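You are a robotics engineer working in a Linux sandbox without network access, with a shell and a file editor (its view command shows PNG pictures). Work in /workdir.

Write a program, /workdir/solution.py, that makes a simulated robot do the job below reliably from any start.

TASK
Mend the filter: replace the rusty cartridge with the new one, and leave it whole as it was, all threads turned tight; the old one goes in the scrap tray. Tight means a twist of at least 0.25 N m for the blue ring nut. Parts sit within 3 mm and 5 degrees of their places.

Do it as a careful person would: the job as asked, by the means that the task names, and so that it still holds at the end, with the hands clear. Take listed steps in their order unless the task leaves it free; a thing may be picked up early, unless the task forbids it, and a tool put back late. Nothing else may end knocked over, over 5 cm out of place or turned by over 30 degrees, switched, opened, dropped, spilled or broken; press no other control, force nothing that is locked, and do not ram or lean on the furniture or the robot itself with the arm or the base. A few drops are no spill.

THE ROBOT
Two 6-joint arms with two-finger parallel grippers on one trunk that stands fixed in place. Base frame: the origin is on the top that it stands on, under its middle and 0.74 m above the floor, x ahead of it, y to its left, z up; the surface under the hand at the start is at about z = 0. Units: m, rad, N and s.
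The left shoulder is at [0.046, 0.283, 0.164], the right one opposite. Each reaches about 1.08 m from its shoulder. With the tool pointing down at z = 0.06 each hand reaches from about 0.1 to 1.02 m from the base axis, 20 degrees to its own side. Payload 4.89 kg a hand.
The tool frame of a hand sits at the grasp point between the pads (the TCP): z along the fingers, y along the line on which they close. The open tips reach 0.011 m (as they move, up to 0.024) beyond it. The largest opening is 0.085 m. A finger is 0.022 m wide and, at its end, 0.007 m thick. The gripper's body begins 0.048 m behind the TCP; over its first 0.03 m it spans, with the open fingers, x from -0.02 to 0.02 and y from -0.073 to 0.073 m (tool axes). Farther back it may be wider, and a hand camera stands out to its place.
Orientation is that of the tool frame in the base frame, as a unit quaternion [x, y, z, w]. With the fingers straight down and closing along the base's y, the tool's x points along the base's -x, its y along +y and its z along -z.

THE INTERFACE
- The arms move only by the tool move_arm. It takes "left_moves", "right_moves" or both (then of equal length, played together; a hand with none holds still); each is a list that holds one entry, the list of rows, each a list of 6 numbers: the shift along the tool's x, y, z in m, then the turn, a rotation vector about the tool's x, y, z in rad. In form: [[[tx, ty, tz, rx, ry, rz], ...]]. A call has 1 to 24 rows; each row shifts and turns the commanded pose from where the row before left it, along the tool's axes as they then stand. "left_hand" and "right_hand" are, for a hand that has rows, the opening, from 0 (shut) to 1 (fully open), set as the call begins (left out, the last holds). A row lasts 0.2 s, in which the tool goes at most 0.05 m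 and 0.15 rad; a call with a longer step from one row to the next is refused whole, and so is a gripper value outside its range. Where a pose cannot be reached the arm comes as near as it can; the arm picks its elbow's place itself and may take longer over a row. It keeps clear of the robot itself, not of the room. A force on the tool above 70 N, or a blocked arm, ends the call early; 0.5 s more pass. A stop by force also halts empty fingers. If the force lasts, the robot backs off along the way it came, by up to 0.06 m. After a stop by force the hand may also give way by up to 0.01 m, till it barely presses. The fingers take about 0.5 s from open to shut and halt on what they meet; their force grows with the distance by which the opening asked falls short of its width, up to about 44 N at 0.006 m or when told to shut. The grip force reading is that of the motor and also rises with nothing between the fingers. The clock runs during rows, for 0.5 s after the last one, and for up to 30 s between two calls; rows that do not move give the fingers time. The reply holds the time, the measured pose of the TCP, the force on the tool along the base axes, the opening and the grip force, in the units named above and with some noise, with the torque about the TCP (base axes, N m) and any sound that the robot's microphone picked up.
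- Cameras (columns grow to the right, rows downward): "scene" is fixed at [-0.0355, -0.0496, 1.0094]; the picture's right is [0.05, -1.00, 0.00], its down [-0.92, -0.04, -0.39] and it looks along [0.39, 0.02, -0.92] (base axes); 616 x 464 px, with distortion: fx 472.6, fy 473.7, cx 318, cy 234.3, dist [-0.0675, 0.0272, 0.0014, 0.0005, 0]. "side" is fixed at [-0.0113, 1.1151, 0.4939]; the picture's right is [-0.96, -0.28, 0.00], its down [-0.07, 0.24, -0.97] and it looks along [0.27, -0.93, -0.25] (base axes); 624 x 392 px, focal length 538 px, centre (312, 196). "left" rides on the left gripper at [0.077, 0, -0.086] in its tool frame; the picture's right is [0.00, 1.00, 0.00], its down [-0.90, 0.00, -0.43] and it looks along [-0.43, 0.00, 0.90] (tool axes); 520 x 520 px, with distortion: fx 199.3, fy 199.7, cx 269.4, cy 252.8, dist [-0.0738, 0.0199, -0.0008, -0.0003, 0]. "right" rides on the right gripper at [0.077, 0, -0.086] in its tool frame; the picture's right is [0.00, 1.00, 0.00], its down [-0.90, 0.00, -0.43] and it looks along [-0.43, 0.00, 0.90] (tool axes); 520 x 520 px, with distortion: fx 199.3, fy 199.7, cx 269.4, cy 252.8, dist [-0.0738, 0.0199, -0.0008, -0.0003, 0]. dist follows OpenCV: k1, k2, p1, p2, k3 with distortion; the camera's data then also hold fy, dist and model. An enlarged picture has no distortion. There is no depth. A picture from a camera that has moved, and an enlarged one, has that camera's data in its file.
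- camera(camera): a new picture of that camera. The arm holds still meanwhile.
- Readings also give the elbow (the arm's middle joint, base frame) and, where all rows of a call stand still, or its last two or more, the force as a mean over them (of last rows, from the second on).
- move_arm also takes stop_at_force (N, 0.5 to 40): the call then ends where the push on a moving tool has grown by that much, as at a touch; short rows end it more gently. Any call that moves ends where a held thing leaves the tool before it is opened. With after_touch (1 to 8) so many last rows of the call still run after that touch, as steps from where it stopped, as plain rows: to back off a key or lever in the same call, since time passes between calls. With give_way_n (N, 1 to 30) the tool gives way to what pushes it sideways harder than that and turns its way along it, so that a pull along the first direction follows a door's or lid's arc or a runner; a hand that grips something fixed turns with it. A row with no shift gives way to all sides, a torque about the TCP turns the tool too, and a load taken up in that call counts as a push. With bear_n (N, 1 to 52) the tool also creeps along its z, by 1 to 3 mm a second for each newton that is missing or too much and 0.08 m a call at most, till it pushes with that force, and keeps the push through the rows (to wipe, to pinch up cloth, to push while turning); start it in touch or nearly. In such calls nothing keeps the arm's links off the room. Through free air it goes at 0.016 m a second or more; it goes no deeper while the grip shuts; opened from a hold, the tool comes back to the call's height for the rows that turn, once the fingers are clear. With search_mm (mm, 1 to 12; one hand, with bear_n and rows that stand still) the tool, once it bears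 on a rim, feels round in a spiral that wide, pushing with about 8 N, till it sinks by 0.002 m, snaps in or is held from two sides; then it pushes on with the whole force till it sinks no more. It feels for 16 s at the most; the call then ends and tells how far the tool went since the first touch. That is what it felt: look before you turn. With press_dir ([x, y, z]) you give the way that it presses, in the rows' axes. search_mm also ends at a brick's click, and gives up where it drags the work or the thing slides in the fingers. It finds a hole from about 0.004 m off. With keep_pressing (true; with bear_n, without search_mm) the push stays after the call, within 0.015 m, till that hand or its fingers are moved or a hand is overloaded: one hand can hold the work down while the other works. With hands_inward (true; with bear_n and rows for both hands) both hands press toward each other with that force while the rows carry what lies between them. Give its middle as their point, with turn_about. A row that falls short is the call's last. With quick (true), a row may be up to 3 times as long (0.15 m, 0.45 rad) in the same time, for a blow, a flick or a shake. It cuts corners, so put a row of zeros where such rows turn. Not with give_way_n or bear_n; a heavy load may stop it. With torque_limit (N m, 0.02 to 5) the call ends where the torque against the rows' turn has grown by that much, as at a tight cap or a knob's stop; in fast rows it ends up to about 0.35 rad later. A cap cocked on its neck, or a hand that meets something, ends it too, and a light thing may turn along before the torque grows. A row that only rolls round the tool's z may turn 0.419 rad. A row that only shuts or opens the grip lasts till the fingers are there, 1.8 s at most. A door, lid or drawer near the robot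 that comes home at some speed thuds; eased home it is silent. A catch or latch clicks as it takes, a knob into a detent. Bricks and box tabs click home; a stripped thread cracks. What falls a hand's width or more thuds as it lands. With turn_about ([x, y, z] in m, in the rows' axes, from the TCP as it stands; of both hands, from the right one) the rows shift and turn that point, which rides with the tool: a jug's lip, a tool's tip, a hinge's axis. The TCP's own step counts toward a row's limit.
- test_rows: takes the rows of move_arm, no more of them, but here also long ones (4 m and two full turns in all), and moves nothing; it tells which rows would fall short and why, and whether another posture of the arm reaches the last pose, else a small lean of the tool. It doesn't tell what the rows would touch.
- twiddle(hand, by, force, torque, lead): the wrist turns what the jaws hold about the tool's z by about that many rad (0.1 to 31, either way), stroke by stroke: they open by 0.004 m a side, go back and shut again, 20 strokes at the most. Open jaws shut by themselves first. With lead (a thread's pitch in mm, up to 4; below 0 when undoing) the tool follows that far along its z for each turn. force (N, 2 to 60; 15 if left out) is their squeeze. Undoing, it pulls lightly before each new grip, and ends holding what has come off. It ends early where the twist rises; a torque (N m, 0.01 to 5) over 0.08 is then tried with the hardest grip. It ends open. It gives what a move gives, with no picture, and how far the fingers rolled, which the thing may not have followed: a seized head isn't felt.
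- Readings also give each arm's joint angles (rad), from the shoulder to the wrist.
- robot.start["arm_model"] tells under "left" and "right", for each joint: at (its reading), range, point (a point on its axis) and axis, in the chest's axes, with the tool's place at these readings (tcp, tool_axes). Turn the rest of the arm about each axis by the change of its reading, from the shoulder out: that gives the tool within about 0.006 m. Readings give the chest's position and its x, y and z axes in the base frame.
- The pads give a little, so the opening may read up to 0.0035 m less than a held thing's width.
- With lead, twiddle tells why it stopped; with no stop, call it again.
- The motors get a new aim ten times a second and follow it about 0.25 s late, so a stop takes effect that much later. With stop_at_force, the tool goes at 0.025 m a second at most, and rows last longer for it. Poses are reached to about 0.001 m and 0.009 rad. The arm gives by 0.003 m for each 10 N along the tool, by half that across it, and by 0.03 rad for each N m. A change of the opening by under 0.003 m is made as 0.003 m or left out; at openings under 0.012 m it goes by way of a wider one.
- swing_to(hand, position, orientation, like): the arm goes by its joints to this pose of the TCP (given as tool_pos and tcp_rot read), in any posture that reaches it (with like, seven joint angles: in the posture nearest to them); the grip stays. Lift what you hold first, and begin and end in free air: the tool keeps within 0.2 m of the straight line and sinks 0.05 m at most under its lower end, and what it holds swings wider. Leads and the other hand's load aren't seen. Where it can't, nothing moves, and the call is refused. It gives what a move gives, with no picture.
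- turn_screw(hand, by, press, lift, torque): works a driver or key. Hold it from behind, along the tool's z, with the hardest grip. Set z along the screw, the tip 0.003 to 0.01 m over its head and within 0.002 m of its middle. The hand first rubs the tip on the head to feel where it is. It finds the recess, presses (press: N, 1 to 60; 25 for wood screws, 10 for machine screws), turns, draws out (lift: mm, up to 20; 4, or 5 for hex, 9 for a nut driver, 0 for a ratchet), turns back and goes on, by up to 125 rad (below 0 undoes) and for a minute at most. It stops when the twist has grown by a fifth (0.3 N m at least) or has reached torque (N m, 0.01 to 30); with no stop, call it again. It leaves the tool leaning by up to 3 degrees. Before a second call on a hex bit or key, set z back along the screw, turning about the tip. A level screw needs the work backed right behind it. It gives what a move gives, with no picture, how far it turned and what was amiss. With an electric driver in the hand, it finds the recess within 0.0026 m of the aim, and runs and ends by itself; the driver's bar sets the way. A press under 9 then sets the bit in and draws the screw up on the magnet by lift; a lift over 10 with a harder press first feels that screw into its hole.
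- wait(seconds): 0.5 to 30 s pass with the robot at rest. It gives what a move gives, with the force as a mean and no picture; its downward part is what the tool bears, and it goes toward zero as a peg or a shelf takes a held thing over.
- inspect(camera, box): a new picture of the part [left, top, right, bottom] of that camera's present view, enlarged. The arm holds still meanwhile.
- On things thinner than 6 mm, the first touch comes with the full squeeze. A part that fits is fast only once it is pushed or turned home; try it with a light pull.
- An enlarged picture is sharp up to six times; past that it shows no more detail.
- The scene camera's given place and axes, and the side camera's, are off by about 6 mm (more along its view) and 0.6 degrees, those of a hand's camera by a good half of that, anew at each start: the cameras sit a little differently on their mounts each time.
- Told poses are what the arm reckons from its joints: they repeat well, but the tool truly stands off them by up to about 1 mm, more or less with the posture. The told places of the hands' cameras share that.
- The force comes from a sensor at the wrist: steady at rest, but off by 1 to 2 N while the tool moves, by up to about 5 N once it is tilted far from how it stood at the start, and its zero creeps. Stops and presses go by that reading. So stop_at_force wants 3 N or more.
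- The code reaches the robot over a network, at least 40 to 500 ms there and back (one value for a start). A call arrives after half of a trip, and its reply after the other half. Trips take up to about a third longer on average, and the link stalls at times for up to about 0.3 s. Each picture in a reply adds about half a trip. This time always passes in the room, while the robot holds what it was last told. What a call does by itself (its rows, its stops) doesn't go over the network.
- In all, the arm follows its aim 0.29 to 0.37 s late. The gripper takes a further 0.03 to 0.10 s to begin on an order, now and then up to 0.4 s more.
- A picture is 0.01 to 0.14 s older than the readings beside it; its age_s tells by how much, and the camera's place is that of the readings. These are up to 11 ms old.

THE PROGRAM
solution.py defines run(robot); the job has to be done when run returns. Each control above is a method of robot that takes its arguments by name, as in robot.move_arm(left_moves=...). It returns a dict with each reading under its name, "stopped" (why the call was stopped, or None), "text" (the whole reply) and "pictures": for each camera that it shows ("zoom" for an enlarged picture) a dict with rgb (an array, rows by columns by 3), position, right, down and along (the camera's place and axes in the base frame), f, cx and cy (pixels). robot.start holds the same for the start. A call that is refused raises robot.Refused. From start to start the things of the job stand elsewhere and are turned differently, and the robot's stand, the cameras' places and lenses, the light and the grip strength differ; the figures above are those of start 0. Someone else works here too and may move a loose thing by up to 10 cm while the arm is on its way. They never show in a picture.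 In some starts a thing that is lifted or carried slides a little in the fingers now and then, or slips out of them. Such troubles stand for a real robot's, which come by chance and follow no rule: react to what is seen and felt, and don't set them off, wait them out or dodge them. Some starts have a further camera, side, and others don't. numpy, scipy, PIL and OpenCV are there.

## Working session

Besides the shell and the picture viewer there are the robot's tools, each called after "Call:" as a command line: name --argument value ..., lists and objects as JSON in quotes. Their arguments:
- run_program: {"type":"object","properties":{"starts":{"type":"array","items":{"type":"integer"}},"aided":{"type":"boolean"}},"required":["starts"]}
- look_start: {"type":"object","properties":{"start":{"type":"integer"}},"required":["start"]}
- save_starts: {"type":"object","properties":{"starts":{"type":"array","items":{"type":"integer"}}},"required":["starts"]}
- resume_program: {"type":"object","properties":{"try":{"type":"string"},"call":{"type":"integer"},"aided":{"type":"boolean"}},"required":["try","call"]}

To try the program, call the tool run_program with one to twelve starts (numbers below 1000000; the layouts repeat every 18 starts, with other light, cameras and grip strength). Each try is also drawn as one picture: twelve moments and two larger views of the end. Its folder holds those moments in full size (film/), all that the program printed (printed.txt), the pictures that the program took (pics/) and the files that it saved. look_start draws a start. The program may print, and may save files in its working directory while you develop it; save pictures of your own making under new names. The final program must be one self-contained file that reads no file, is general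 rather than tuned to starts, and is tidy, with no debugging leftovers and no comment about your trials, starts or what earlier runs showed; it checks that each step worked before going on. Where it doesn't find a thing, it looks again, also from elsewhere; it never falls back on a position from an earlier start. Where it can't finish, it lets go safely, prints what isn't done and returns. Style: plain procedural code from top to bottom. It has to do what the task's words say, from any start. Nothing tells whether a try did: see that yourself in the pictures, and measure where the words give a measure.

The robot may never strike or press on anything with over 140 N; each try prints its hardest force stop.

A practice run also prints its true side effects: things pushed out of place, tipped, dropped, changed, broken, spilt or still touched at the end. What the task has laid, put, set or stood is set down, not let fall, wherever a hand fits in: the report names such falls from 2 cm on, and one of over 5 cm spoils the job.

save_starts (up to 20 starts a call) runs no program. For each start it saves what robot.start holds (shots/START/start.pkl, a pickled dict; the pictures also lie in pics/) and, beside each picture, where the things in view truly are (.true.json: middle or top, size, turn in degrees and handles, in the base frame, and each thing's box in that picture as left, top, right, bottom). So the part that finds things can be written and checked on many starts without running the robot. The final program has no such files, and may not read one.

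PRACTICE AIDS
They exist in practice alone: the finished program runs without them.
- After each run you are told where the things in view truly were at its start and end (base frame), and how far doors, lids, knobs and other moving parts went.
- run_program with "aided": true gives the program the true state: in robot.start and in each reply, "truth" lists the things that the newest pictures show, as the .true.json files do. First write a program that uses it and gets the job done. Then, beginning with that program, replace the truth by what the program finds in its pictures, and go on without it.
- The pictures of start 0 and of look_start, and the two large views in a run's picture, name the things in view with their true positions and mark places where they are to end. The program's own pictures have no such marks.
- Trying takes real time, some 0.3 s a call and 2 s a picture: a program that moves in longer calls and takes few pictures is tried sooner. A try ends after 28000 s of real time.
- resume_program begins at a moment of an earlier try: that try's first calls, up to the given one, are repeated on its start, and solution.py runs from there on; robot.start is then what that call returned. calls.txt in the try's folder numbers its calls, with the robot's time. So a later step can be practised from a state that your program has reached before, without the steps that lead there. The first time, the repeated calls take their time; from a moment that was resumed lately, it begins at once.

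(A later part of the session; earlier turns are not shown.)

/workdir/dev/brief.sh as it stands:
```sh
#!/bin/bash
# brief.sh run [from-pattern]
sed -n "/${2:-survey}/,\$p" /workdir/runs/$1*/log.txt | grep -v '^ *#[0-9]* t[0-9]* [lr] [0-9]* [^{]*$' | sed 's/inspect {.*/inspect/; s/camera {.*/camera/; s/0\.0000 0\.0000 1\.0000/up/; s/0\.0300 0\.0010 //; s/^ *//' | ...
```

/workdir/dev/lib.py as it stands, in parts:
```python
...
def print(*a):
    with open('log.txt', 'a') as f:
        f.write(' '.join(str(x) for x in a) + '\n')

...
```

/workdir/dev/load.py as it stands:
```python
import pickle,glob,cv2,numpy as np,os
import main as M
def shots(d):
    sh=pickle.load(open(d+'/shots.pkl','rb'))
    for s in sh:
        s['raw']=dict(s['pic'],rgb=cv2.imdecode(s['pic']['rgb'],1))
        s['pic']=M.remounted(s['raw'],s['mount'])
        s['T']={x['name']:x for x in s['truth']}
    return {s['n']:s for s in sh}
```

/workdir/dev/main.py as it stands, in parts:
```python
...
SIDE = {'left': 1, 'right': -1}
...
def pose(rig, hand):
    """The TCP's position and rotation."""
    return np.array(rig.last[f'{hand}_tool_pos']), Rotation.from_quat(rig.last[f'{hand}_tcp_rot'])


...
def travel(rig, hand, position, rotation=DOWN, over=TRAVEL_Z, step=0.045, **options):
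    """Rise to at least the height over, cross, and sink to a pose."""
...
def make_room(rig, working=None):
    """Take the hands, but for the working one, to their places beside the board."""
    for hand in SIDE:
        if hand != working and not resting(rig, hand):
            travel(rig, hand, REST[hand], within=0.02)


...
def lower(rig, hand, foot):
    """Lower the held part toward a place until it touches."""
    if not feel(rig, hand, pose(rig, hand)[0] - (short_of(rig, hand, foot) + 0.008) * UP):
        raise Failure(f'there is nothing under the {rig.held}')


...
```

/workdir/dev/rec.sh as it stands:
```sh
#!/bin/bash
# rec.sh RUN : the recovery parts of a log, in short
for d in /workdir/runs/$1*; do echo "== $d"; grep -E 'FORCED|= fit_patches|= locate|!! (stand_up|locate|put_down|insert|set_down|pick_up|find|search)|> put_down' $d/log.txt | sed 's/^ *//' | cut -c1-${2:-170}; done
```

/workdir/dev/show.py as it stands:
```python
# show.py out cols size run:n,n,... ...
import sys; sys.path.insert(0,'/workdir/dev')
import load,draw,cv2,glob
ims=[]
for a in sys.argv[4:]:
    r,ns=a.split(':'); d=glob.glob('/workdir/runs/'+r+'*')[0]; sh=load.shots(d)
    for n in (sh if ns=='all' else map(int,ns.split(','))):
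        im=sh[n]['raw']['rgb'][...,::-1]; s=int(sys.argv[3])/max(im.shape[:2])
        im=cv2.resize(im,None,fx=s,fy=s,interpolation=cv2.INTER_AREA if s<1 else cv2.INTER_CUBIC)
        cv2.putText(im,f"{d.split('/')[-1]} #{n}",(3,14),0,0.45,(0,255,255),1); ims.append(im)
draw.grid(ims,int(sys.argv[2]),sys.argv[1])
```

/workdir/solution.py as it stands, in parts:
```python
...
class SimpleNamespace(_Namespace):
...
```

```bash
cd /workdir && dev/brief.sh 022_start201 '> screw_tight' 200 | head -90
```

```text
> screw_tight right dome
> do_up_nut 
> find right plug
#232 inspect
= spot plug [0.2506 0.0558 0.1120] -> ([0.2486 0.0558 0.1120], 0.9829)
= fit_outline plug [0.2486 0.0558 0.1120] 2 -> ([0.2505 0.0562 0.1120], 0.9891)
= find right plug -> [0.2505 0.0562 0.1120]
#233 t464 r 13 [0.2514 0.0636 0.1896] R[0.1 44.8 85.1] F [0.3 2.0 1.8] Tz 0.01 w 0.0749 gf 0.1 {'right_hand': 0.882} 
#235 t468 r 6 [0.2509 0.0626 0.0785] R[0.1 44.9 85.0] F [-0.3 2.0 2.0] Tz 0.06 w 0.0749 gf 0.0 {'stop_at_force': 6} 
#237 t471 r 3 [0.2510 0.0639 0.0782] R[0.0 44.9 84.9] F [0.3 5.3 2.2] Tz -0.02 w 0.0593 gf 33.6 {'right_hand': 0.0} 
#238 t475 r 16 [0.2570 0.0601 0.0779] R[0.0 45.0 35.0] F [-1.3 4.7 1.9] Tz 0.28 w 0.0593 gf 34.0 {'torque_limit': 0.4} 
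#239 t479 r 16 [0.2583 0.0534 0.0775] R[0.1 45.1 -14.8] F [0.8 -3.8 3.8] Tz 0.11 w 0.0593 gf 33.9 {'torque_limit': 0.4} 
#240 t484 r 16 [0.2536 0.0482 0.0771] R[0.1 45.1 -65.0] F [2.3 -4.4 3.8] Tz -0.08 w 0.0593 gf 33.8 {'torque_limit': 0.4} 
#241 t486 r 2 [0.2536 0.0482 0.0771] R[0.1 45.1 -65.1] F [-1.2 -0.9 -1.3] Tz -0.08 w 0.0751 gf 0.1 {'right_hand': 0.882} 
#244 t494 r 3 [0.2509 0.0635 0.0771] R[-0.1 44.8 84.8] F [-0.3 5.9 1.9] Tz 0.03 w 0.0588 gf 33.4 {'right_hand': 0.0} 
#245 t498 r 16 [0.2563 0.0604 0.0766] R[-0.1 44.8 35.2] F [-0.9 1.6 1.6] Tz 0.26 w 0.0588 gf 33.6 {'torque_limit': 0.4} 
#246 t502 r 16 [0.2574 0.0543 0.0765] R[0.1 44.8 -14.7] F [-1.4 0.0 0.6] Tz 0.16 w 0.0588 gf 33.6 {'torque_limit': 0.4} 
#247 t507 r 16 [0.2535 0.0496 0.0765] R[0.6 44.7 -64.6] F [-3.5 -2.0 -1.4] Tz -0.07 w 0.0588 gf 34.0 {'torque_limit': 0.4} 
#248 t508 r 2 [0.2539 0.0497 0.0767] R[-0.1 44.5 -65.4] F [-1.7 -1.6 -1.6] Tz -0.14 w 0.0751 gf 0.0 {'right_hand': 0.882} 
#251 t516 r 3 [0.2512 0.0639 0.0769] R[0.1 45.1 85.1] F [0.3 1.5 2.0] Tz 0.03 w 0.0583 gf 34.4 {'right_hand': 0.0} 
#252 t520 r 16 [0.2570 0.0604 0.0768] R[0.2 45.1 35.0] F [-1.5 4.1 1.8] Tz 0.22 w 0.0583 gf 34.1 {'torque_limit': 0.4} 
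#253 t525 r 16 [0.2583 0.0538 0.0764] R[0.3 45.1 -14.8] F [-1.5 3.8 0.8] Tz 0.08 w 0.0583 gf 33.8 {'torque_limit': 0.4} 
#254 t529 r 16 [0.2537 0.0477 0.0760] R[0.3 45.1 -64.6] F [-1.1 3.0 -1.3] Tz -0.06 w 0.0583 gf 33.9 {'torque_limit': 0.4} 
#255 t530 r 2 [0.2539 0.0466 0.0762] R[0.3 44.8 -64.6] F [-1.7 -1.3 -1.2] Tz -0.15 w 0.0756 gf 0.0 {'right_hand': 0.882} 
#258 t538 r 3 [0.2511 0.0638 0.0758] R[-0.0 45.1 85.3] F [-0.3 5.2 2.1] Tz 0.04 w 0.0593 gf 33.1 {'right_hand': 0.0} 
#259 t542 r 16 [0.2568 0.0599 0.0755] R[0.0 45.1 34.9] F [2.4 1.4 1.9] Tz 0.3 w 0.0593 gf 33.3 {'torque_limit': 0.4} 
#260 t547 r 16 [0.2578 0.0531 0.0754] R[0.1 45.0 -14.9] F [4.2 -3.4 2.2] Tz 0.08 w 0.0593 gf 33.5 {'torque_limit': 0.4} 
#261 t551 r 16 [0.2528 0.0482 0.0751] R[0.2 45.2 -65.2] F [5.5 -3.4 2.1] Tz -0.13 w 0.0593 gf 33.2 {'torque_limit': 0.4} 
#262 t553 r 2 [0.2529 0.0482 0.0750] R[0.1 45.2 -65.3] F [-1.0 -1.7 -1.2] Tz -0.1 w 0.0751 gf 0.1 {'right_hand': 0.882} 
#265 t561 r 3 [0.2504 0.0631 0.0748] R[-0.0 44.9 85.1] F [0.2 2.0 1.7] Tz 0.03 w 0.0588 gf 33.6 {'right_hand': 0.0} 
#266 t565 r 16 [0.2558 0.0598 0.0743] R[-0.0 44.9 35.0] F [-1.5 1.7 1.6] Tz 0.29 w 0.0588 gf 33.3 {'torque_limit': 0.4} 
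#267 t570 r 16 [0.2569 0.0540 0.0743] R[-0.2 44.8 -15.0] F [-2.9 -3.5 0.5] Tz 0.09 w 0.0588 gf 33.5 {'torque_limit': 0.4} 
#268 t574 r 16 [0.2533 0.0499 0.0745] R[0.1 44.5 -65.3] F [-1.6 -3.2 -3.4] Tz -0.13 w 0.0588 gf 33.9 {'torque_limit': 0.4} 
#269 t577 r 2 [0.2534 0.0500 0.0749] R[0.3 45.0 -65.1] F [-1.8 -1.6 -1.8] Tz -0.2 w 0.0749 gf 0.0 {'right_hand': 0.882} 
#272 t585 r 3 [0.2513 0.0629 0.0745] R[0.1 44.9 85.1] F [0.4 2.0 2.8] Tz 0.04 w 0.0583 gf 33.1 {'right_hand': 0.0} 
#273 t589 r 16 [0.2565 0.0600 0.0741] R[0.0 44.9 35.2] F [-0.8 1.7 1.7] Tz 0.25 w 0.0581 gf 33.2 {'torque_limit': 0.4} 
#274 t593 r 16 [0.2572 0.0542 0.0738] R[0.2 45.0 -15.1] F [-1.7 0.4 0.6] Tz 0.08 w 0.0581 gf 33.7 {'torque_limit': 0.4} 
#275 t598 r 16 [0.2535 0.0498 0.0737] R[0.0 44.9 -64.9] F [-1.1 -1.2 -1.8] Tz -0.03 w 0.0581 gf 33.7 {'torque_limit': 0.4} 
#276 t599 r 2 [0.2535 0.0497 0.0742] R[0.0 44.9 -64.9] F [-1.4 -1.2 -1.6] Tz -0.09 w 0.0751 gf 0.0 {'right_hand': 0.882} 
#279 t607 r 3 [0.2513 0.0637 0.0732] R[-0.0 45.3 84.9] F [0.3 1.7 2.4] Tz 0.0 w 0.0593 gf 33.7 {'right_hand': 0.0} 
#280 t611 r 16 [0.2564 0.0601 0.0731] R[-0.0 45.3 35.3] F [0.6 -2.3 2.1] Tz 0.32 w 0.0593 gf 34.5 {'torque_limit': 0.4} 
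#281 t615 r 16 [0.2578 0.0539 0.0728] R[-0.1 45.2 -15.1] F [0.1 -3.1 -0.1] Tz 0.13 w 0.0593 gf 33.8 {'torque_limit': 0.4} 
#282 t620 r 16 [0.2538 0.0493 0.0726] R[0.0 45.2 -65.1] F [0.1 -5.6 -1.6] Tz -0.08 w 0.0593 gf 34.1 {'torque_limit': 0.4} 
#283 t622 r 2 [0.2537 0.0490 0.0725] R[0.1 45.5 -65.1] F [-1.3 -1.3 -1.5] Tz -0.12 w 0.0751 gf 0.1 {'right_hand': 0.882} 
#286 t630 r 3 [0.2508 0.0629 0.0730] R[-0.3 45.3 84.6] F [0.0 2.4 2.2] Tz 0.05 w 0.0588 gf 33.5 {'right_hand': 0.0} 
#287 t634 r 16 [0.2557 0.0601 0.0725] R[-0.2 45.3 35.0] F [-1.0 1.8 2.0] Tz 0.25 w 0.0588 gf 33.6 {'torque_limit': 0.4} 
#288 t638 r 16 [0.2568 0.0546 0.0723] R[0.0 45.5 -15.1] F [-1.5 0.8 0.7] Tz 0.05 w 0.0588 gf 33.4 {'torque_limit': 0.4} 
#289 t642 r 16 [0.2534 0.0499 0.0722] R[0.1 45.3 -64.7] F [-0.9 -1.8 -1.8] Tz -0.1 w 0.0588 gf 33.0 {'torque_limit': 0.4} 
#290 t644 r 2 [0.2534 0.0499 0.0722] R[0.1 45.3 -64.7] F [-1.4 -1.0 -1.2] Tz -0.13 w 0.0751 gf 0.1 {'right_hand': 0.882} 
#293 t652 r 3 [0.2511 0.0635 0.0723] R[0.2 44.8 85.0] F [0.4 1.2 5.7] Tz 0.02 w 0.0581 gf 33.8 {'right_hand': 0.0} 
#294 t656 r 16 [0.2565 0.0603 0.0721] R[0.2 44.9 35.2] F [0.2 -2.6 2.7] Tz 0.26 w 0.0581 gf 33.8 {'torque_limit': 0.4} 
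#295 t660 r 16 [0.2576 0.0542 0.0717] R[0.1 44.9 -14.7] F [-0.4 -4.4 1.1] Tz 0.09 w 0.0581 gf 33.7 {'torque_limit': 0.4} 
#296 t664 r 16 [0.2534 0.0495 0.0713] R[0.0 44.8 -64.6] F [-1.4 -6.1 -1.4] Tz -0.01 w 0.0581 gf 33.9 {'torque_limit': 0.4} 
#297 t666 r 2 [0.2535 0.0494 0.0712] R[-0.0 44.8 -64.7] F [-1.7 -1.2 -1.2] Tz -0.13 w 0.0751 gf 0.0 {'right_hand': 0.882} 
#300 t674 r 3 [0.2513 0.0635 0.0707] R[0.7 45.1 85.4] F [0.2 2.2 2.6] Tz 0.01 w 0.0593 gf 33.2 {'right_hand': 0.0} 
#301 t676 r 16 [0.2519 0.0632 0.0707] R[0.5 45.1 77.3] F [-0.1 2.0 2.7] Tz -0.14 w 0.0593 gf 33.3 {'torque_limit': 0.4} ['stopped in row 4 (right hand): the torque grew by the amount asked; the comman
#302 t678 r 2 [0.2518 0.0632 0.0707] R[0.6 45.1 78.0] F [-0.1 2.6 2.2] Tz 0.05 w 0.0751 gf 0.1 {'right_hand': 0.882} 
> holds_twist 
= twist  -> 0.0300
#306 t684 r 3 [0.2508 0.0638 0.0705] R[-0.1 44.9 85.0] F [-0.3 5.6 2.2] Tz 0.0 w 0.0581 gf 33.5 {'right_hand': 0.0} 
= twist  -> 0.3000
= twist  -> 0.3200
= twist  -> 0.6100
#313 t693 r 2 [0.2515 0.0635 0.0706] R[0.0 45.0 80.1] F [-0.1 2.5 1.9] Tz 0.07 w 0.0751 gf 0.1 {'right_hand': 0.882} 
= twist  -> 0.0500
= holds_twist  -> True
> find right plug
#318 inspect
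= spot plug [0.2505 0.0562 0.1120] -> ([0.2485 0.0562 0.1120], 0.9790)
= fit_outline plug [0.2485 0.0562 0.1120] 2 -> ([0.2505 0.0562 0.1120], 0.9891)
= find right plug -> [0.2505 0.0562 0.1120]
#319 inspect
= spot nut [0.2505 0.0562 0.0480] -> ([0.2495 0.0562 0.0480], 0.6583)
= fit_outline nut [0.2495 0.0562 0.0480] 2 -> ([0.2504 0.0555 0.0480], 0.8000)
> let_go 
#320 t703 r 2 [0.2502 0.0561 0.1860] R[0.2 -0.3 0.1] F [-0.6 0.1 0.5] Tz 0.03 w 0.0852 gf 0.1 {'right_hand': 1.0} 
```

```bash
cd /workdir && cp dev/main.py dev/main_v2.py && dev/rec.sh 021 200
```

```text
== /workdir/runs/021_start36
FORCED DROP rusty cartridge False 0.087
= fit_patches ((, ), (, ), (, )) rusty cartridge [0.2788 -0.1783 0.0270] -> ([0.2915 -0.2020 0.1058], [-0.9668 -0.0447 0.2516])
= locate right rusty cartridge -> ([0.2915 -0.2020 0.1058], [-0.9668 -0.0447 0.2516])
!! stand_up Failure('the rusty cartridge was not gripped')
= fit_patches ((, ), (, ), (, )) rusty cartridge [0.2591 -0.2175 0.0270] -> ([0.2208 -0.2186 0.1215], [0.9819 0.0686 -0.1767])
= locate right rusty cartridge -> ([0.2856 -0.2140 0.1099], [-0.9819 -0.0686 0.1767])
!! stand_up Failure('the rusty cartridge was not gripped')
= fit_patches ((, ), (, ), (, )) rusty cartridge [0.2536 -0.2179 0.0270] -> ([0.2194 -0.2188 0.1215], [0.9842 0.0695 -0.1631])
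= locate right rusty cartridge -> ([0.2844 -0.2142 0.1108], [-0.9842 -0.0695 0.1631])
!! stand_up Failure('the rusty cartridge was not gripped')
= fit_patches ((, ), (, ), (, )) rusty cartridge [0.2533 -0.2179 0.0270] -> ([0.2838 -0.2175 0.1103], [-0.9843 -0.0010 0.1762])
= locate right rusty cartridge -> ([0.2189 -0.2176 0.1219], [0.9843 0.0010 -0.1762])
!! stand_up Failure('the rusty cartridge was not gripped')
== /workdir/runs/021_start37
FORCED DROP rusty cartridge False 0.054
= fit_patches ((, ), (, ), (, )) rusty cartridge [0.3001 -0.1011 0.0270] -> ([0.2856 -0.1705 0.0251], [0.9963 -0.0857 0.0000])
= locate right rusty cartridge -> ([0.2856 -0.1705 0.0251], [0.9963 -0.0857 0.0000])
= fit_patches ((, ), (, ), (, )) rusty cartridge [0.3052 -0.2185 0.0270] -> ([0.2712 -0.2193 0.1238], [0.9835 0.0685 -0.1674])
= locate right rusty cartridge -> ([0.3361 -0.2148 0.1128], [-0.9835 -0.0685 0.1674])
!! stand_up Failure('the rusty cartridge was not gripped')
= fit_patches ((, ), (, ), (, )) rusty cartridge [0.3103 -0.2184 0.0270] -> ([0.3373 -0.2179 0.1107], [-0.9800 -0.0043 0.1991])
= locate right rusty cartridge -> ([0.2727 -0.2182 0.1238], [0.9800 0.0043 -0.1991])
!! stand_up Failure('the rusty cartridge was not gripped')
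= fit_patches ((, ), (, ), (, )) rusty cartridge [0.3083 -0.2177 0.0270] -> ([0.2722 -0.2190 0.1232], [0.9814 0.0603 -0.1825])
= locate right rusty cartridge -> ([0.3369 -0.2150 0.1112], [-0.9814 -0.0603 0.1825])
!! stand_up Failure('the rusty cartridge was not gripped')
== /workdir/runs/021_start38
FORCED DROP plug False 0.074
!! set_down Failure('the plug slipped out of the fingers')
= fit_patches ((, ), (, ), (, )) plug [0.3716 -0.0282 0.0270] -> ([0.3710 -0.0266 0.0118], [0.2387 -0.1276 0.9627])
= locate right plug -> ([0.3710 -0.0266 0.0118], [0.2387 -0.1276 0.9627])
> put_down right [0.4546 -0.3301 0.0120] R[0.0 0.0 -80.2]
= fit_patches ((, ), (, ), (, )) plug [0.4528 -0.3313 0.0270] -> ([0.4518 -0.3294 0.0128], [0.2415 -0.1299 0.9617])
= locate right plug -> ([0.4518 -0.3294 0.0128], [0.2415 -0.1299 0.9617])
FORCED DROP rusty cartridge False 0.042
= fit_patches ((, ), (, ), (, )) rusty cartridge [0.3360 -0.3084 0.0270] -> ([0.3441 -0.2843 0.1069], [-0.9641 0.0362 0.2630])
= locate right rusty cartridge -> ([0.2805 -0.2819 0.1243], [0.9641 -0.0362 -0.2630])
!! stand_up Failure('the rusty cartridge was not gripped')
= fit_patches ((, ), (, ), (, )) rusty cartridge [0.3053 -0.2691 0.0270] -> ([0.3201 -0.2943 0.0880], [-0.2032 0.9444 0.2585])
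= locate right rusty cartridge -> ([0.3067 -0.2320 0.1050], [0.2032 -0.9444 -0.2585])
!! stand_up Failure('the rusty cartridge was not gripped')
= fit_patches ((, ), (, ), (, )) rusty cartridge [0.3058 -0.2693 0.0270] -> ([0.3198 -0.2954 0.0855], [-0.1585 0.9530 0.2584])
= locate right rusty cartridge -> ([0.3094 -0.2325 0.1026], [0.1585 -0.9530 -0.2584])
!! stand_up Failure('the rusty cartridge was not gripped')
= fit_patches ((, ), (, ), (, )) rusty cartridge [0.3054 -0.2704 0.0270] -> ([0.3353 -0.2695 0.1109], [-0.9819 0.0004 0.1894])
= locate right rusty cartridge -> ([0.2705 -0.2694 0.1234], [0.9819 -0.0004 -0.1894])
!! stand_up Failure('the rusty cartridge was not gripped')
== /workdir/runs/021_start39
FORCED DROP plug False 0.063
!! set_down Failure('the plug slipped out of the fingers')
= fit_patches ((, ), (, ), (, )) plug [0.3080 0.0700 0.0270] -> ([0.3069 0.0694 0.0128], [0.2368 0.1276 0.9631])
= locate right plug -> ([0.3069 0.0694 0.0128], [0.2368 0.1276 0.9631])
!! stand_up Failure('the plug was not gripped')
= fit_patches ((, ), (, ), (, )) plug [0.3078 0.0710 0.0270] -> ([0.3074 0.0700 0.0136], [0.2382 0.1488 0.9598])
= locate right plug -> ([0.3074 0.0700 0.0136], [0.2382 0.1488 0.9598])
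!! stand_up Failure('the plug was not gripped')
= fit_patches ((, ), (, ), (, )) plug [0.3084 0.0698 0.0270] -> ([0.3078 0.0690 0.0127], [0.2427 0.1327 0.9610])
= locate right plug -> ([0.3078 0.0690 0.0127], [0.2427 0.1327 0.9610])
> put_down right [0.3996 -0.2350 0.0120] R[0.0 0.0 -80.2]
= fit_patches ((, ), (, ), (, )) plug [0.3975 -0.2348 0.0270] -> ([0.3965 -0.2348 0.0130], [0.2487 0.1244 0.9606])
= locate right plug -> ([0.3965 -0.2348 0.0130], [0.2487 0.1244 0.9606])
FORCED DROP rusty cartridge False 0.041
= fit_patches ((, ), (, ), (, )) rusty cartridge [0.3420 -0.0386 0.0270] -> ([0.3160 -0.0601 0.0248], [0.7894 0.6138 0.0000])
= locate right rusty cartridge -> ([0.3160 -0.0601 0.0248], [0.7894 0.6138 0.0000])
!! stand_up Failure('the rusty cartridge was not gripped')
= fit_patches ((, ), (, ), (, )) rusty cartridge [0.2802 -0.1285 0.0270] -> ([0.2312 -0.1407 0.0915], [0.8685 -0.3096 0.3872])
= locate right rusty cartridge -> ([0.2312 -0.1407 0.0915], [0.8685 -0.3096 0.3872])
!! stand_up Failure('the rusty cartridge was not gripped')
= fit_patches ((, ), (, ), (, )) rusty cartridge [0.2536 -0.1696 0.0270] -> ([0.2197 -0.1692 0.1204], [0.9810 -0.0092 -0.1938])
= locate right rusty cartridge -> ([0.2197 -0.1692 0.1204], [0.9810 -0.0092 -0.1938])
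!! stand_up Failure('the rusty cartridge was not gripped')
= fit_patches ((, ), (, ), (, )) rusty cartridge [0.2535 -0.1705 0.0270] -> ([0.2199 -0.1702 0.1212], [0.9808 0.0756 -0.1797])
= locate right rusty cartridge -> ([0.2846 -0.1652 0.1093], [-0.9808 -0.0756 0.1797])
!! stand_up Failure('the rusty cartridge was not gripped')
== /workdir/runs/021_start40
FORCED DROP dome False 0.089
!! set_down Failure('the dome slipped out of the fingers')
= fit_patches ((, ), (, ), (, )) dome [0.4186 -0.0464 0.0270] -> ([0.4058 -0.0354 0.0407], [0.7488 -0.6623 -0.0248])
= locate right dome -> ([0.4040 -0.0338 0.0466], [0.7406 -0.6551 -0.1494])
!! stand_up Failure('the dome slipped out of the fingers')
= fit_patches ((, ), (, ), (, )) dome [0.4390 -0.0639 0.0270] -> ([0.4266 -0.0527 0.0470], [0.6734 -0.6015 -0.4299])
= locate right dome -> ([0.4009 -0.0297 0.0466], [0.7374 -0.6587 -0.1494])
> put_down right [0.4455 -0.0944 0.0120] R[0.0 70.0 -80.2]
= fit_patches ((, ), (, ), (, )) dome [0.4393 -0.1033 0.0270] -> ([0.4461 -0.0924 0.0293], [-0.0000 0.0000 -1.0000])
= locate right dome -> ([0.4461 -0.0924 0.0083], [0.0000 0.0000 1.0000])
FORCED DROP rusty cartridge False 0.016
= fit_patches ((, ), (, ), (, )) rusty cartridge [0.3526 -0.0502 0.0270] -> ([0.2871 -0.1145 0.0237], [0.9801 -0.1986 -0.0000])
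= locate right rusty cartridge -> ([0.2871 -0.1145 0.0237], [0.9801 -0.1986 -0.0000])
!! stand_up Failure('the rusty cartridge was not gripped')
= fit_patches ((, ), (, ), (, )) rusty cartridge [0.3044 -0.1748 0.0270] -> ([0.3336 -0.1809 0.1101], [-0.9763 0.1141 0.1839])
= locate right rusty cartridge -> ([0.2691 -0.1734 0.1223], [0.9763 -0.1141 -0.1839])
!! stand_up Failure('the rusty cartridge was not gripped')
= fit_patches ((, ), (, ), (, )) rusty cartridge [0.3034 -0.1768 0.0270] -> ([0.3331 -0.1814 0.1103], [-0.9763 0.1160 0.1829])
= locate right rusty cartridge -> ([0.2687 -0.1737 0.1223], [0.9763 -0.1160 -0.1829])
!! stand_up Failure('the rusty cartridge was not gripped')
= fit_patches ((, ), (, ), (, )) rusty cartridge [0.3030 -0.1767 0.0270] -> ([0.3331 -0.1763 0.1270], [-0.9676 -0.0189 -0.2518])
= locate right rusty cartridge -> ([0.3331 -0.1763 0.1270], [-0.9676 -0.0189 -0.2518])
!! stand_up Failure('the rusty cartridge was not gripped')
== /workdir/runs/021_start41
FORCED DROP new cartridge True 0.106
!! insert Failure('the new cartridge slipped out of the fingers')
!! locate Failure('the new cartridge could not be measured')
= fit_patches ((, ), (, ), (, )) new cartridge [0.2740 -0.0193 0.0270] -> ([0.2282 0.0517 0.0302], [0.1178 -0.3203 0.9400])
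= locate left new cartridge -> ([0.2321 0.0411 0.0283], [0.0000 0.0000 1.0000])
!! stand_up Failure('the new cartridge was not gripped')
!! locate Failure('the new cartridge could not be measured')
= fit_patches ((, ), (, )) new cartridge [0.2744 -0.0687 0.0270] -> ([0.2102 -0.0304 -0.0957], [-0.1360 -0.1271 -0.9825])
= locate left new cartridge -> ([0.2057 -0.0346 -0.1611], [0.0000 0.0000 1.0000])
!! stand_up Failure('the new cartridge was not gripped')
```

```bash
cd /workdir && awk '/> stand_up/{c++} c==1' runs/021_start39/log.txt | sed 's/^ *//' | cut -c1-260 | head -24; echo; grep -n 'inspect' runs/021_start39/log.txt | sed 's/^\([0-9]*\): */\1 /; s/{.*}//' | sed -n 18,50p | cut -c1-250
```

```text
> stand_up right plug [0.3069 0.0694 0.0128] [0.2368 0.1276 0.9631]
#155 t304 r 14 [0.3085 0.0705 0.2503] R[-0.5 -0.1 96.7] F [0.3 -0.1 0.1] Tz -0.01 w 0.046 gf 0.1 {'right_hand': 0.541} 
#156 t307 r 14 [0.3086 0.0706 0.2496] R[0.0 0.1 -165.7] F [-0.3 -0.3 0.3] Tz -0.02 w 0.046 gf 0.0  
#157 t309 r 4 [0.3085 0.0700 0.1401] R[0.2 -0.0 -165.8] F [0.1 -0.4 0.1] Tz 0.01 w 0.046 gf 0.0  
#158 t315 r 24 [0.3081 0.0694 0.0465] R[0.1 -0.0 -165.7] F [0.2 0.0 0.4] Tz 0.02 w 0.046 gf 0.0 {'stop_at_force': 4} 
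#159 t316 r 3 [0.3082 0.0693 0.0429] R[0.1 -0.0 -165.7] F [-0.4 -0.9 1.4] Tz 0.02 w 0.046 gf 0.1 {'stop_at_force': 4} ["stopped in row 3 (right hand): the force on the tool changed by as much as was asked; the commanded pose now lies on the row's line, as far 
truth new [0.183, 0.2, 0.045] 0; red [0.31, 0.071, 0.024] 0; clear [0.38, -0.066, 0.058] 0; blue [0.38, -0.066, 0.023] 0; rusty [0.25, 0.055, 0.086] 0; water [0.3, 0.055, 0.011] 0; brass [0.25, 0.055, 0.042] 0; scrap [0.255, -0.17, 0.027] 0
#160 t318 r 2 [0.3079 0.0693 0.0452] R[0.1 -0.0 -165.7] F [0.3 -0.3 0.1] Tz 0.0 w 0.046 gf 0.1  
#161 t319 r 4 [0.3084 0.0698 0.0468] R[0.0 0.1 -165.7] F [0.1 -0.3 3.7] Tz 0.0 w 0.0224 gf 1.5 {'right_hand': 0.259} 
!! stand_up Failure('the plug was not gripped')
!! recover Failure('the plug was not gripped')
> let_go 
#162 t321 r 2 [0.3082 0.0696 0.0448] R[0.0 0.1 -165.7] F [-0.5 -0.1 0.1] Tz 0.0 w 0.0372 gf 0.0 {'right_hand': 0.44} 
#163 t324 r 10 [0.3077 0.0693 0.2503] R[0.0 0.1 -165.7] F [0.1 0.0 0.0] Tz 0.0 w 0.0372 gf 0.1  
> recover right plug
> locate right plug
#164 t325 r 3 [0.3077 0.0691 0.2997] R[0.0 0.1 -165.7] F [-0.2 0.0 -0.1] Tz -0.03 w 0.0372 gf 0.0  
#165 t329 r 14 [0.3076 0.0692 0.2994] R[0.0 0.0 97.1] F [0.0 0.2 -0.2] Tz 0.0 w 0.0372 gf 0.1  
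#166 t333 r 14 [0.3076 0.0693 0.2999] R[-0.0 0.1 -0.2] F [-0.1 0.0 0.3] Tz -0.01 w 0.0372 gf 0.0  
#167 t334 r 2 [0.3479 0.0701 0.2997] R[0.0 0.1 0.3] F [-0.4 -0.1 0.2] Tz -0.02 w 0.0852 gf 0.1 {'right_hand': 1.0} 
#168 camera {'camera': 'right'} new [0.183, 0.2, 0.045] 0; red [0.311, 0.071, 0.024] 0; clear [0.38, -0.066, 0.058] 0; blue [0.38, -0.066, 0.023] 0; rusty [0.25, 0.055, 0.086] 0; brass [0.25, 0.055, 0.042] 0; water [0.3, 0.055, 0.011] 0; scrap [0.255, -0.17, 0
#169 t336 r 3 [0.3845 0.0007 0.2994] R[0.1 0.1 -0.2] F [-0.5 0.2 0.3] Tz -0.02 w 0.0852 gf 0.1  
#170 t338 r 3 [0.3847 0.0007 0.2507] R[-0.1 -0.3 -0.2] F [-0.4 -0.4 0.2] Tz 0.0 w 0.0852 gf 0.1  
#171 inspect {'camera': 'right', 'box': [230, 68, 406, 244]} new [0.183, 0.2, 0.045] 0; red [0.311, 0.071, 0.024] 0; clear [0.38, -0.066, 0.058] 0; blue [0.38, -0.066, 0.023] 0; rusty [0.25, 0.055, 0.086] 0; brass [0.25, 0.055, 0.042] 0; water [0.3, 0.055, 0.0

231 #152 inspect  new [0.183, 0.2, 0.045] 0; red [0.31, 0.071, 0.024] 0; clear [0.38, -0.066, 0.058] 0; blue [0.38, -0.066, 0.023] 0; rusty [0.25, 0.055, 0.086] 0; brass [0.25, 0.055, 0.042] 0; water [0.3, 0.055, 0.011] 0; scrap [0.255, -0.17, 0.027]
233 #154 inspect  new [0.183, 0.2, 0.045] 0; red [0.31, 0.071, 0.024] 0; clear [0.38, -0.066, 0.058] 0; blue [0.38, -0.066, 0.023] 0; rusty [0.25, 0.055, 0.086] 0; brass [0.25, 0.055, 0.042] 0; water [0.3, 0.055, 0.011] 0; scrap [0.255, -0.17, 0.027]
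259 #171 inspect  new [0.183, 0.2, 0.045] 0; red [0.311, 0.071, 0.024] 0; clear [0.38, -0.066, 0.058] 0; blue [0.38, -0.066, 0.023] 0; rusty [0.25, 0.055, 0.086] 0; brass [0.25, 0.055, 0.042] 0; water [0.3, 0.055, 0.011] 0; scrap [0.255, -0.17, 0.027
261 #173 inspect  new [0.183, 0.2, 0.045] 0; red [0.311, 0.071, 0.024] 0; clear [0.38, -0.066, 0.058] 0; blue [0.38, -0.066, 0.023] 0; rusty [0.25, 0.055, 0.086] 0; brass [0.25, 0.055, 0.042] 0; water [0.3, 0.055, 0.011] 0; scrap [0.255, -0.17, 0.027
263 #175 inspect  new [0.183, 0.2, 0.045] 0; red [0.311, 0.071, 0.024] 0; clear [0.38, -0.066, 0.058] 0; blue [0.38, -0.066, 0.023] 0; rusty [0.25, 0.055, 0.086] 0; brass [0.25, 0.055, 0.042] 0; water [0.3, 0.055, 0.011] 0; scrap [0.255, -0.17, 0.027
292 #194 inspect  new [0.183, 0.2, 0.045] 0; red [0.311, 0.07, 0.024] 0; clear [0.38, -0.066, 0.058] 0; blue [0.38, -0.066, 0.023] 0; rusty [0.25, 0.055, 0.086] 0; brass [0.25, 0.055, 0.042] 0; water [0.3, 0.055, 0.011] 0; scrap [0.255, -0.17, 0.027]
294 #196 inspect  new [0.183, 0.2, 0.045] 0; red [0.311, 0.07, 0.024] 0; clear [0.38, -0.066, 0.058] 0; blue [0.38, -0.066, 0.023] 0; rusty [0.25, 0.055, 0.086] 0; brass [0.25, 0.055, 0.042] 0; water [0.3, 0.055, 0.011] 0; scrap [0.255, -0.17, 0.027]
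296 #198 inspect  new [0.183, 0.2, 0.045] 0; red [0.311, 0.07, 0.024] 0; clear [0.38, -0.066, 0.058] 0; blue [0.38, -0.066, 0.023] 0; rusty [0.25, 0.055, 0.086] 0; brass [0.25, 0.055, 0.042] 0; water [0.3, 0.055, 0.011] 0; scrap [0.255, -0.17, 0.027]
327 #220 inspect  new [0.183, 0.2, 0.045] 0; red [0.399, -0.234, 0.024] 0; clear [0.38, -0.066, 0.058] 0; blue [0.38, -0.066, 0.023] 0; rusty [0.25, 0.055, 0.086] 0; scrap [0.255, -0.17, 0.027] 0
329 #222 inspect  new [0.183, 0.2, 0.045] 0; red [0.399, -0.234, 0.024] 0; clear [0.38, -0.066, 0.058] 0; blue [0.38, -0.066, 0.023] 0; rusty [0.25, 0.055, 0.086] 0; scrap [0.255, -0.17, 0.027] 0; water [0.3, 0.055, 0.011] 0; brass [0.25, 0.055, 0.04
331 #224 inspect  new [0.183, 0.2, 0.045] 0; red [0.399, -0.234, 0.024] 0; clear [0.38, -0.066, 0.058] 0; blue [0.38, -0.066, 0.023] 0; rusty [0.25, 0.055, 0.086] 0; scrap [0.255, -0.17, 0.027] 0; water [0.3, 0.055, 0.011] 0; brass [0.25, 0.055, 0.04
343 #229 inspect  new [0.183, 0.2, 0.045] 0; red [0.399, -0.234, 0.024] 0; clear [0.38, -0.066, 0.058] 0; blue [0.38, -0.066, 0.023] 0; rusty [0.25, 0.055, 0.086] 0; scrap [0.255, -0.17, 0.027] 0; water [0.3, 0.055, 0.011] 0; brass [0.25, 0.055, 0.04
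366 #241 inspect  new [0.183, 0.2, 0.045] 0; red [0.39, 0.089, 0.024] 0; clear [0.38, -0.066, 0.058] 0; blue [0.38, -0.066, 0.023] 0; rusty [0.25, 0.055, 0.086] 0; water [0.3, 0.055, 0.011] 0; brass [0.25, 0.055, 0.042] 0; scrap [0.255, -0.17, 0.027]
380 #247 inspect  new [0.183, 0.2, 0.045] 0; red [0.39, 0.089, 0.024] 0; clear [0.38, -0.066, 0.058] 0; blue [0.38, -0.066, 0.023] 0; rusty [0.25, 0.055, 0.086] 0; brass [0.25, 0.055, 0.042] 0; water [0.3, 0.055, 0.011] 0; scrap [0.255, -0.17, 0.027]
405 #263 inspect  new [0.183, 0.2, 0.045] 0; red [0.39, 0.089, 0.024] 0; clear [0.38, -0.066, 0.058] 0; blue [0.38, -0.066, 0.023] 0; rusty [0.342, -0.04, 0.026] 90; scrap [0.255, -0.17, 0.027] 0; water [0.3, 0.055, 0.011] 0; brass [0.25, 0.055, 0.04
407 #265 inspect  new [0.183, 0.2, 0.045] 0; red [0.39, 0.089, 0.024] 0; clear [0.38, -0.066, 0.058] 0; blue [0.38, -0.066, 0.023] 0; rusty [0.342, -0.04, 0.026] 90; brass [0.25, 0.055, 0.042] 0; water [0.3, 0.055, 0.011] 0; scrap [0.255, -0.17, 0.02
409 #267 inspect  new [0.183, 0.2, 0.045] 0; red [0.39, 0.089, 0.024] 0; clear [0.38, -0.066, 0.058] 0; blue [0.38, -0.066, 0.023] 0; rusty [0.342, -0.04, 0.026] 90; water [0.3, 0.055, 0.011] 0; brass [0.25, 0.055, 0.042] 0; scrap [0.255, -0.17, 0.02
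436 #285 inspect  new [0.183, 0.2, 0.045] 0; red [0.39, 0.089, 0.024] 0; clear [0.38, -0.066, 0.058] 0; blue [0.38, -0.066, 0.023] 0; rusty [0.342, -0.04, 0.026] 90; scrap [0.255, -0.17, 0.027] 0; brass [0.25, 0.055, 0.042] 0; water [0.3, 0.055, 0.01
438 #287 inspect  new [0.183, 0.2, 0.045] 0; red [0.39, 0.089, 0.024] 0; clear [0.38, -0.066, 0.058] 0; blue [0.38, -0.066, 0.023] 0; rusty [0.342, -0.04, 0.026] 90; scrap [0.255, -0.17, 0.027] 0; brass [0.25, 0.055, 0.042] 0; water [0.3, 0.055, 0.01
440 #289 inspect  new [0.183, 0.2, 0.045] 0; red [0.39, 0.089, 0.024] 0; clear [0.38, -0.066, 0.058] 0; blue [0.38, -0.066, 0.023] 0; rusty [0.342, -0.04, 0.026] 90; brass [0.25, 0.055, 0.042] 0; water [0.3, 0.055, 0.011] 0; scrap [0.255, -0.17, 0.02
463 #304 inspect  new [0.183, 0.2, 0.045] 0; red [0.39, 0.089, 0.024] 0; clear [0.38, -0.066, 0.058] 0; blue [0.38, -0.066, 0.023] 0; rusty [0.342, -0.04, 0.026] 90; scrap [0.255, -0.17, 0.027] 0; brass [0.25, 0.055, 0.042] 0; water [0.3, 0.055, 0.01
465 #306 inspect  new [0.183, 0.2, 0.045] 0; red [0.39, 0.089, 0.024] 0; clear [0.38, -0.066, 0.058] 0; blue [0.38, -0.066, 0.023] 0; rusty [0.342, -0.04, 0.026] 90; scrap [0.255, -0.17, 0.027] 0; brass [0.25, 0.055, 0.042] 0; water [0.3, 0.055, 0.01
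467 #308 inspect  new [0.183, 0.2, 0.045] 0; red [0.39, 0.089, 0.024] 0; clear [0.38, -0.066, 0.058] 0; blue [0.38, -0.066, 0.023] 0; rusty [0.342, -0.04, 0.026] 90; scrap [0.255, -0.17, 0.027] 0; brass [0.25, 0.055, 0.042] 0; water [0.3, 0.055, 0.01
490 #323 inspect  new [0.183, 0.2, 0.045] 0; red [0.39, 0.089, 0.024] 0; clear [0.38, -0.066, 0.058] 0; blue [0.38, -0.066, 0.023] 0; rusty [0.342, -0.04, 0.026] 90; scrap [0.255, -0.17, 0.027] 0; brass [0.25, 0.055, 0.042] 0; water [0.3, 0.055, 0.01
492 #325 inspect  new [0.183, 0.2, 0.045] 0; red [0.39, 0.089, 0.024] 0; clear [0.38, -0.066, 0.058] 0; blue [0.38, -0.066, 0.023] 0; rusty [0.342, -0.04, 0.026] 90; scrap [0.255, -0.17, 0.027] 0; brass [0.25, 0.055, 0.042] 0; water [0.3, 0.055, 0.01
494 #327 inspect  new [0.183, 0.2, 0.045] 0; red [0.39, 0.089, 0.024] 0; clear [0.38, -0.066, 0.058] 0; blue [0.38, -0.066, 0.023] 0; rusty [0.342, -0.04, 0.026] 90; scrap [0.255, -0.17, 0.027] 0; brass [0.25, 0.055, 0.042] 0; water [0.3, 0.055, 0.01
```

```bash
cd /workdir/dev && python show.py /workdir/v1.png 3 440 021_start39:152,168,171,263,265,267
```

```text
(no output)
```

View /workdir/v1.png

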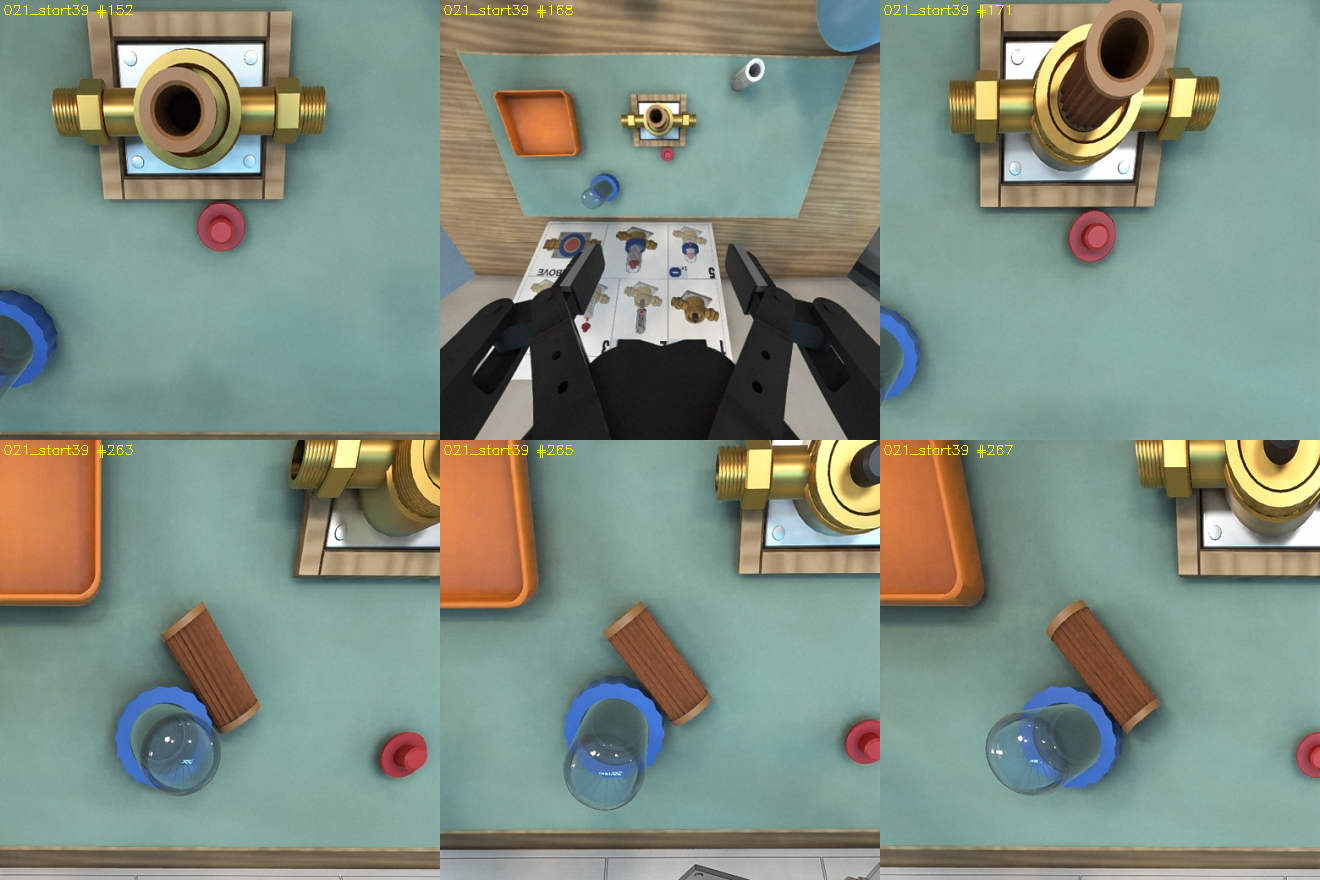

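```bash
cd /workdir && cat > dev/reach.py <<'EOF'


def run(robot):
    rig = SimpleNamespace(robot=robot, last=robot.start, held=None)
    out = open('reach.txt', 'w')
    make_room(rig)
    first = True
    for hand in SIDE:
        make_room(rig, hand)
        travel(rig, hand, np.array([0.4, 0.1 * SIDE[hand], 0.25]))
        position, rotation = pose(rig, hand)
        for z in (0.045, 0.25):
            out.write(f'{hand} z {z}\n')
            for x in np.arange(0.15, 0.52, 0.05):
                text = ''
                for y in np.arange(0.4, -0.41, -0.05):
                    a = rotation.inv().apply(np.array([x, y, 0.25]) - position)
                    b = rotation.inv().apply([0, 0, z - 0.25])
                    r = robot.test_rows(**{f'{hand}_moves': [[[*a.tolist(), 0, 0, 0], [*b.tolist(), 0, 0, 0]]]})
                    if first or (abs(x - 0.15) < 1e-6 and abs(abs(y) - 0.4) < 1e-6):
                        print(hand, x, y, {k: v for k, v in r.items() if k != 'pictures'})
                        first = False
                    text += ' x' if 'short' in r['text'] and 'no row' not in r['text'].lower() else ' .'
                    open('raw.txt', 'a').write(f'{hand} {x:.2f} {y:.2f} {z} {r["text"]!r}\n')
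                out.write(f'{x:.2f} {text}\n')
    out.close()
EOF
cat dev/main.py dev/reach.py > solution.py
```

```text
(no output)
```

Call:
run_program --starts '[0]' --aided true

```text
start 0: the program ran to its end; ended at 110 s after 554 calls; force stops 0; side effects: none; picture: runs/023_start0/film.png
truly, at the start (base frame, m): new cartridge middle [0.236, 0.162, 0.045], turned 150.0 degrees; red end plug middle [0.25, 0.005, 0.124], turned -90.0 degrees; clear filter dome middle [0.25, 0.005, 0.1], turned -90.0 degrees; blue ring nut middle [0.25, 0.005, 0.058], turned -90.0 degrees; rusty cartridge middle [0.25, 0.005, 0.086], turned -90.0 degrees; scrap tray top [0.255, -0.22, 0.016], turned -90.0 degrees; water filter leaflet middle [0.579, 0.039, 0.133], turned -90.0 degrees; scrap tray middle [0.255, -0.22, 0.027], turned -90.0 degrees
truly, at the end (base frame, m): new cartridge middle [0.236, 0.162, 0.045], turned 150.0 degrees; red end plug middle [0.25, 0.005, 0.124], turned -90.0 degrees; clear filter dome middle [0.25, 0.005, 0.1], turned -90.0 degrees; blue ring nut middle [0.25, 0.005, 0.058], turned -90.0 degrees; rusty cartridge middle [0.25, 0.005, 0.086], turned -90.0 degrees; scrap tray top [0.255, -0.22, 0.016], turned -90.0 degrees; water filter leaflet middle [0.579, 0.039, 0.133], turned -90.0 degrees; water filter work board middle [0.3, 0.005, 0.011], turned -90.0 degrees; brass filter head middle [0.25, 0.005, 0.042], turned -90.0 degrees; scrap tray middle [0.255, -0.22, 0.027], turned -90.0 degrees
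79, 0.039, 0.133], 'size': [0.42, 0.193, 0.265], 'yaw': -90.0, 'tilt': 0, 'foot_top_z': [0.0, 0.265]}, {'name': 'water filter work board', 'centre': [0.3, 0.005, 0.011], 'size': [0.7, 0.32, 0.021], 'yaw': -90.0, 'tilt': 0, 'foot_top_z': [0.0, 0.021]}, {'name': 'brass filter head', 'centre': [0.25, 0.005, 0.042], 'size': [0.132, 0.064, 0.06], 'yaw': -90.0, 'tilt': 0, 'foot_top_z': [0.012, 0.072]}, {'name': 'scrap tray', 'centre': [0.255, -0.22, 0.027], 'size': [0.13, 0.11, 0.03], 'yaw': -90.0, 'tilt': 0, 'foot_top_z': [0.012, 0.042]}]}
right 0.15 -0.3999999999999998 {'stopped': None, 'text': "right hand would fall short: row 1, 2 (row 1: the arm would meet the robot's body; short by 0.064 m and 0.0 rad; no clear posture reaches the last pose from here; it does with the tool turned by [-0.524, 0.0, 0.0] rad about the base axes)", 'right hand would fall short': "row 1, 2 (row 1: the arm would meet the robot's body; short by 0.064 m and 0.0 rad; no clear posture reaches the last pose from here; it does with the tool turned by [-0.524, 0.0, 0.0] rad about the base axes)", 'truth': [{'name': 'new cartridge', 'centre': [0.236, 0.162, 0.045], 'size': [0.028, 0.028, 0.066], 'yaw': 150.0, 'tilt': 0, 'foot_top_z': [0.012, 0.078]}, {'name': 'red end plug', 'centre': [0.25, 0.005, 0.124], 'size': [0.028, 0.028, 0.024], 'yaw': -90.0, 'tilt': 0, 'foot_top_z': [0.112, 0.136]}, {'name': 'clear filter dome', 'centre': [0.25, 0.005, 0.1], 'size': [0.049, 0.049, 0.091], 'yaw': -90.0, 'tilt': 0, 'foot_top_z': [0.054, 0.145]}, {'name': 'blue ring nut', 'centre': [0.25, 0.005, 0.058], 'size': [0.059, 0.059, 0.021], 'yaw': -90.0, 'tilt': 0, 'foot_top_z': [0.048, 0.069]}, {'name': 'rusty cartridge', 'centre': [0.25, 0.005, 0.086], 'size': [0.028, 0.028, 0.066], 'yaw': -90.0, 'tilt': 0, 'foot_top_z':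 [0.053, 0.119]}, {'name': 'scrap tray', 'top': [0.255, -0.22, 0.016], 'size': [0.12, 0.1], 'yaw': -90.0}, {'name': 'water filter leaflet', 'centre': [0.579, 0.039, 0.133], 'size': [0.42, 0.193, 0.265], 'yaw': -90.0, 'tilt': 0, 'foot_top_z': [0.0, 0.265]}, {'name': 'water filter work board', 'centre': [0.3, 0.005, 0.011], 'size': [0.7, 0.32, 0.021], 'yaw': -90.0, 'tilt': 0, 'foot_top_z': [0.0, 0.021]}, {'name': 'brass filter head', 'centre': [0.25, 0.005, 0.042], 'size': [0.132, 0.064, 0.06], 'yaw': -90.0, 'tilt': 0, 'foot_top_z': [0.012, 0.072]}, {'name': 'scrap tray', 'centre': [0.255, -0.22, 0.027], 'size': [0.13, 0.11, 0.03], 'yaw': -90.0, 'tilt': 0, 'foot_top_z': [0.012, 0.042]}]}
```

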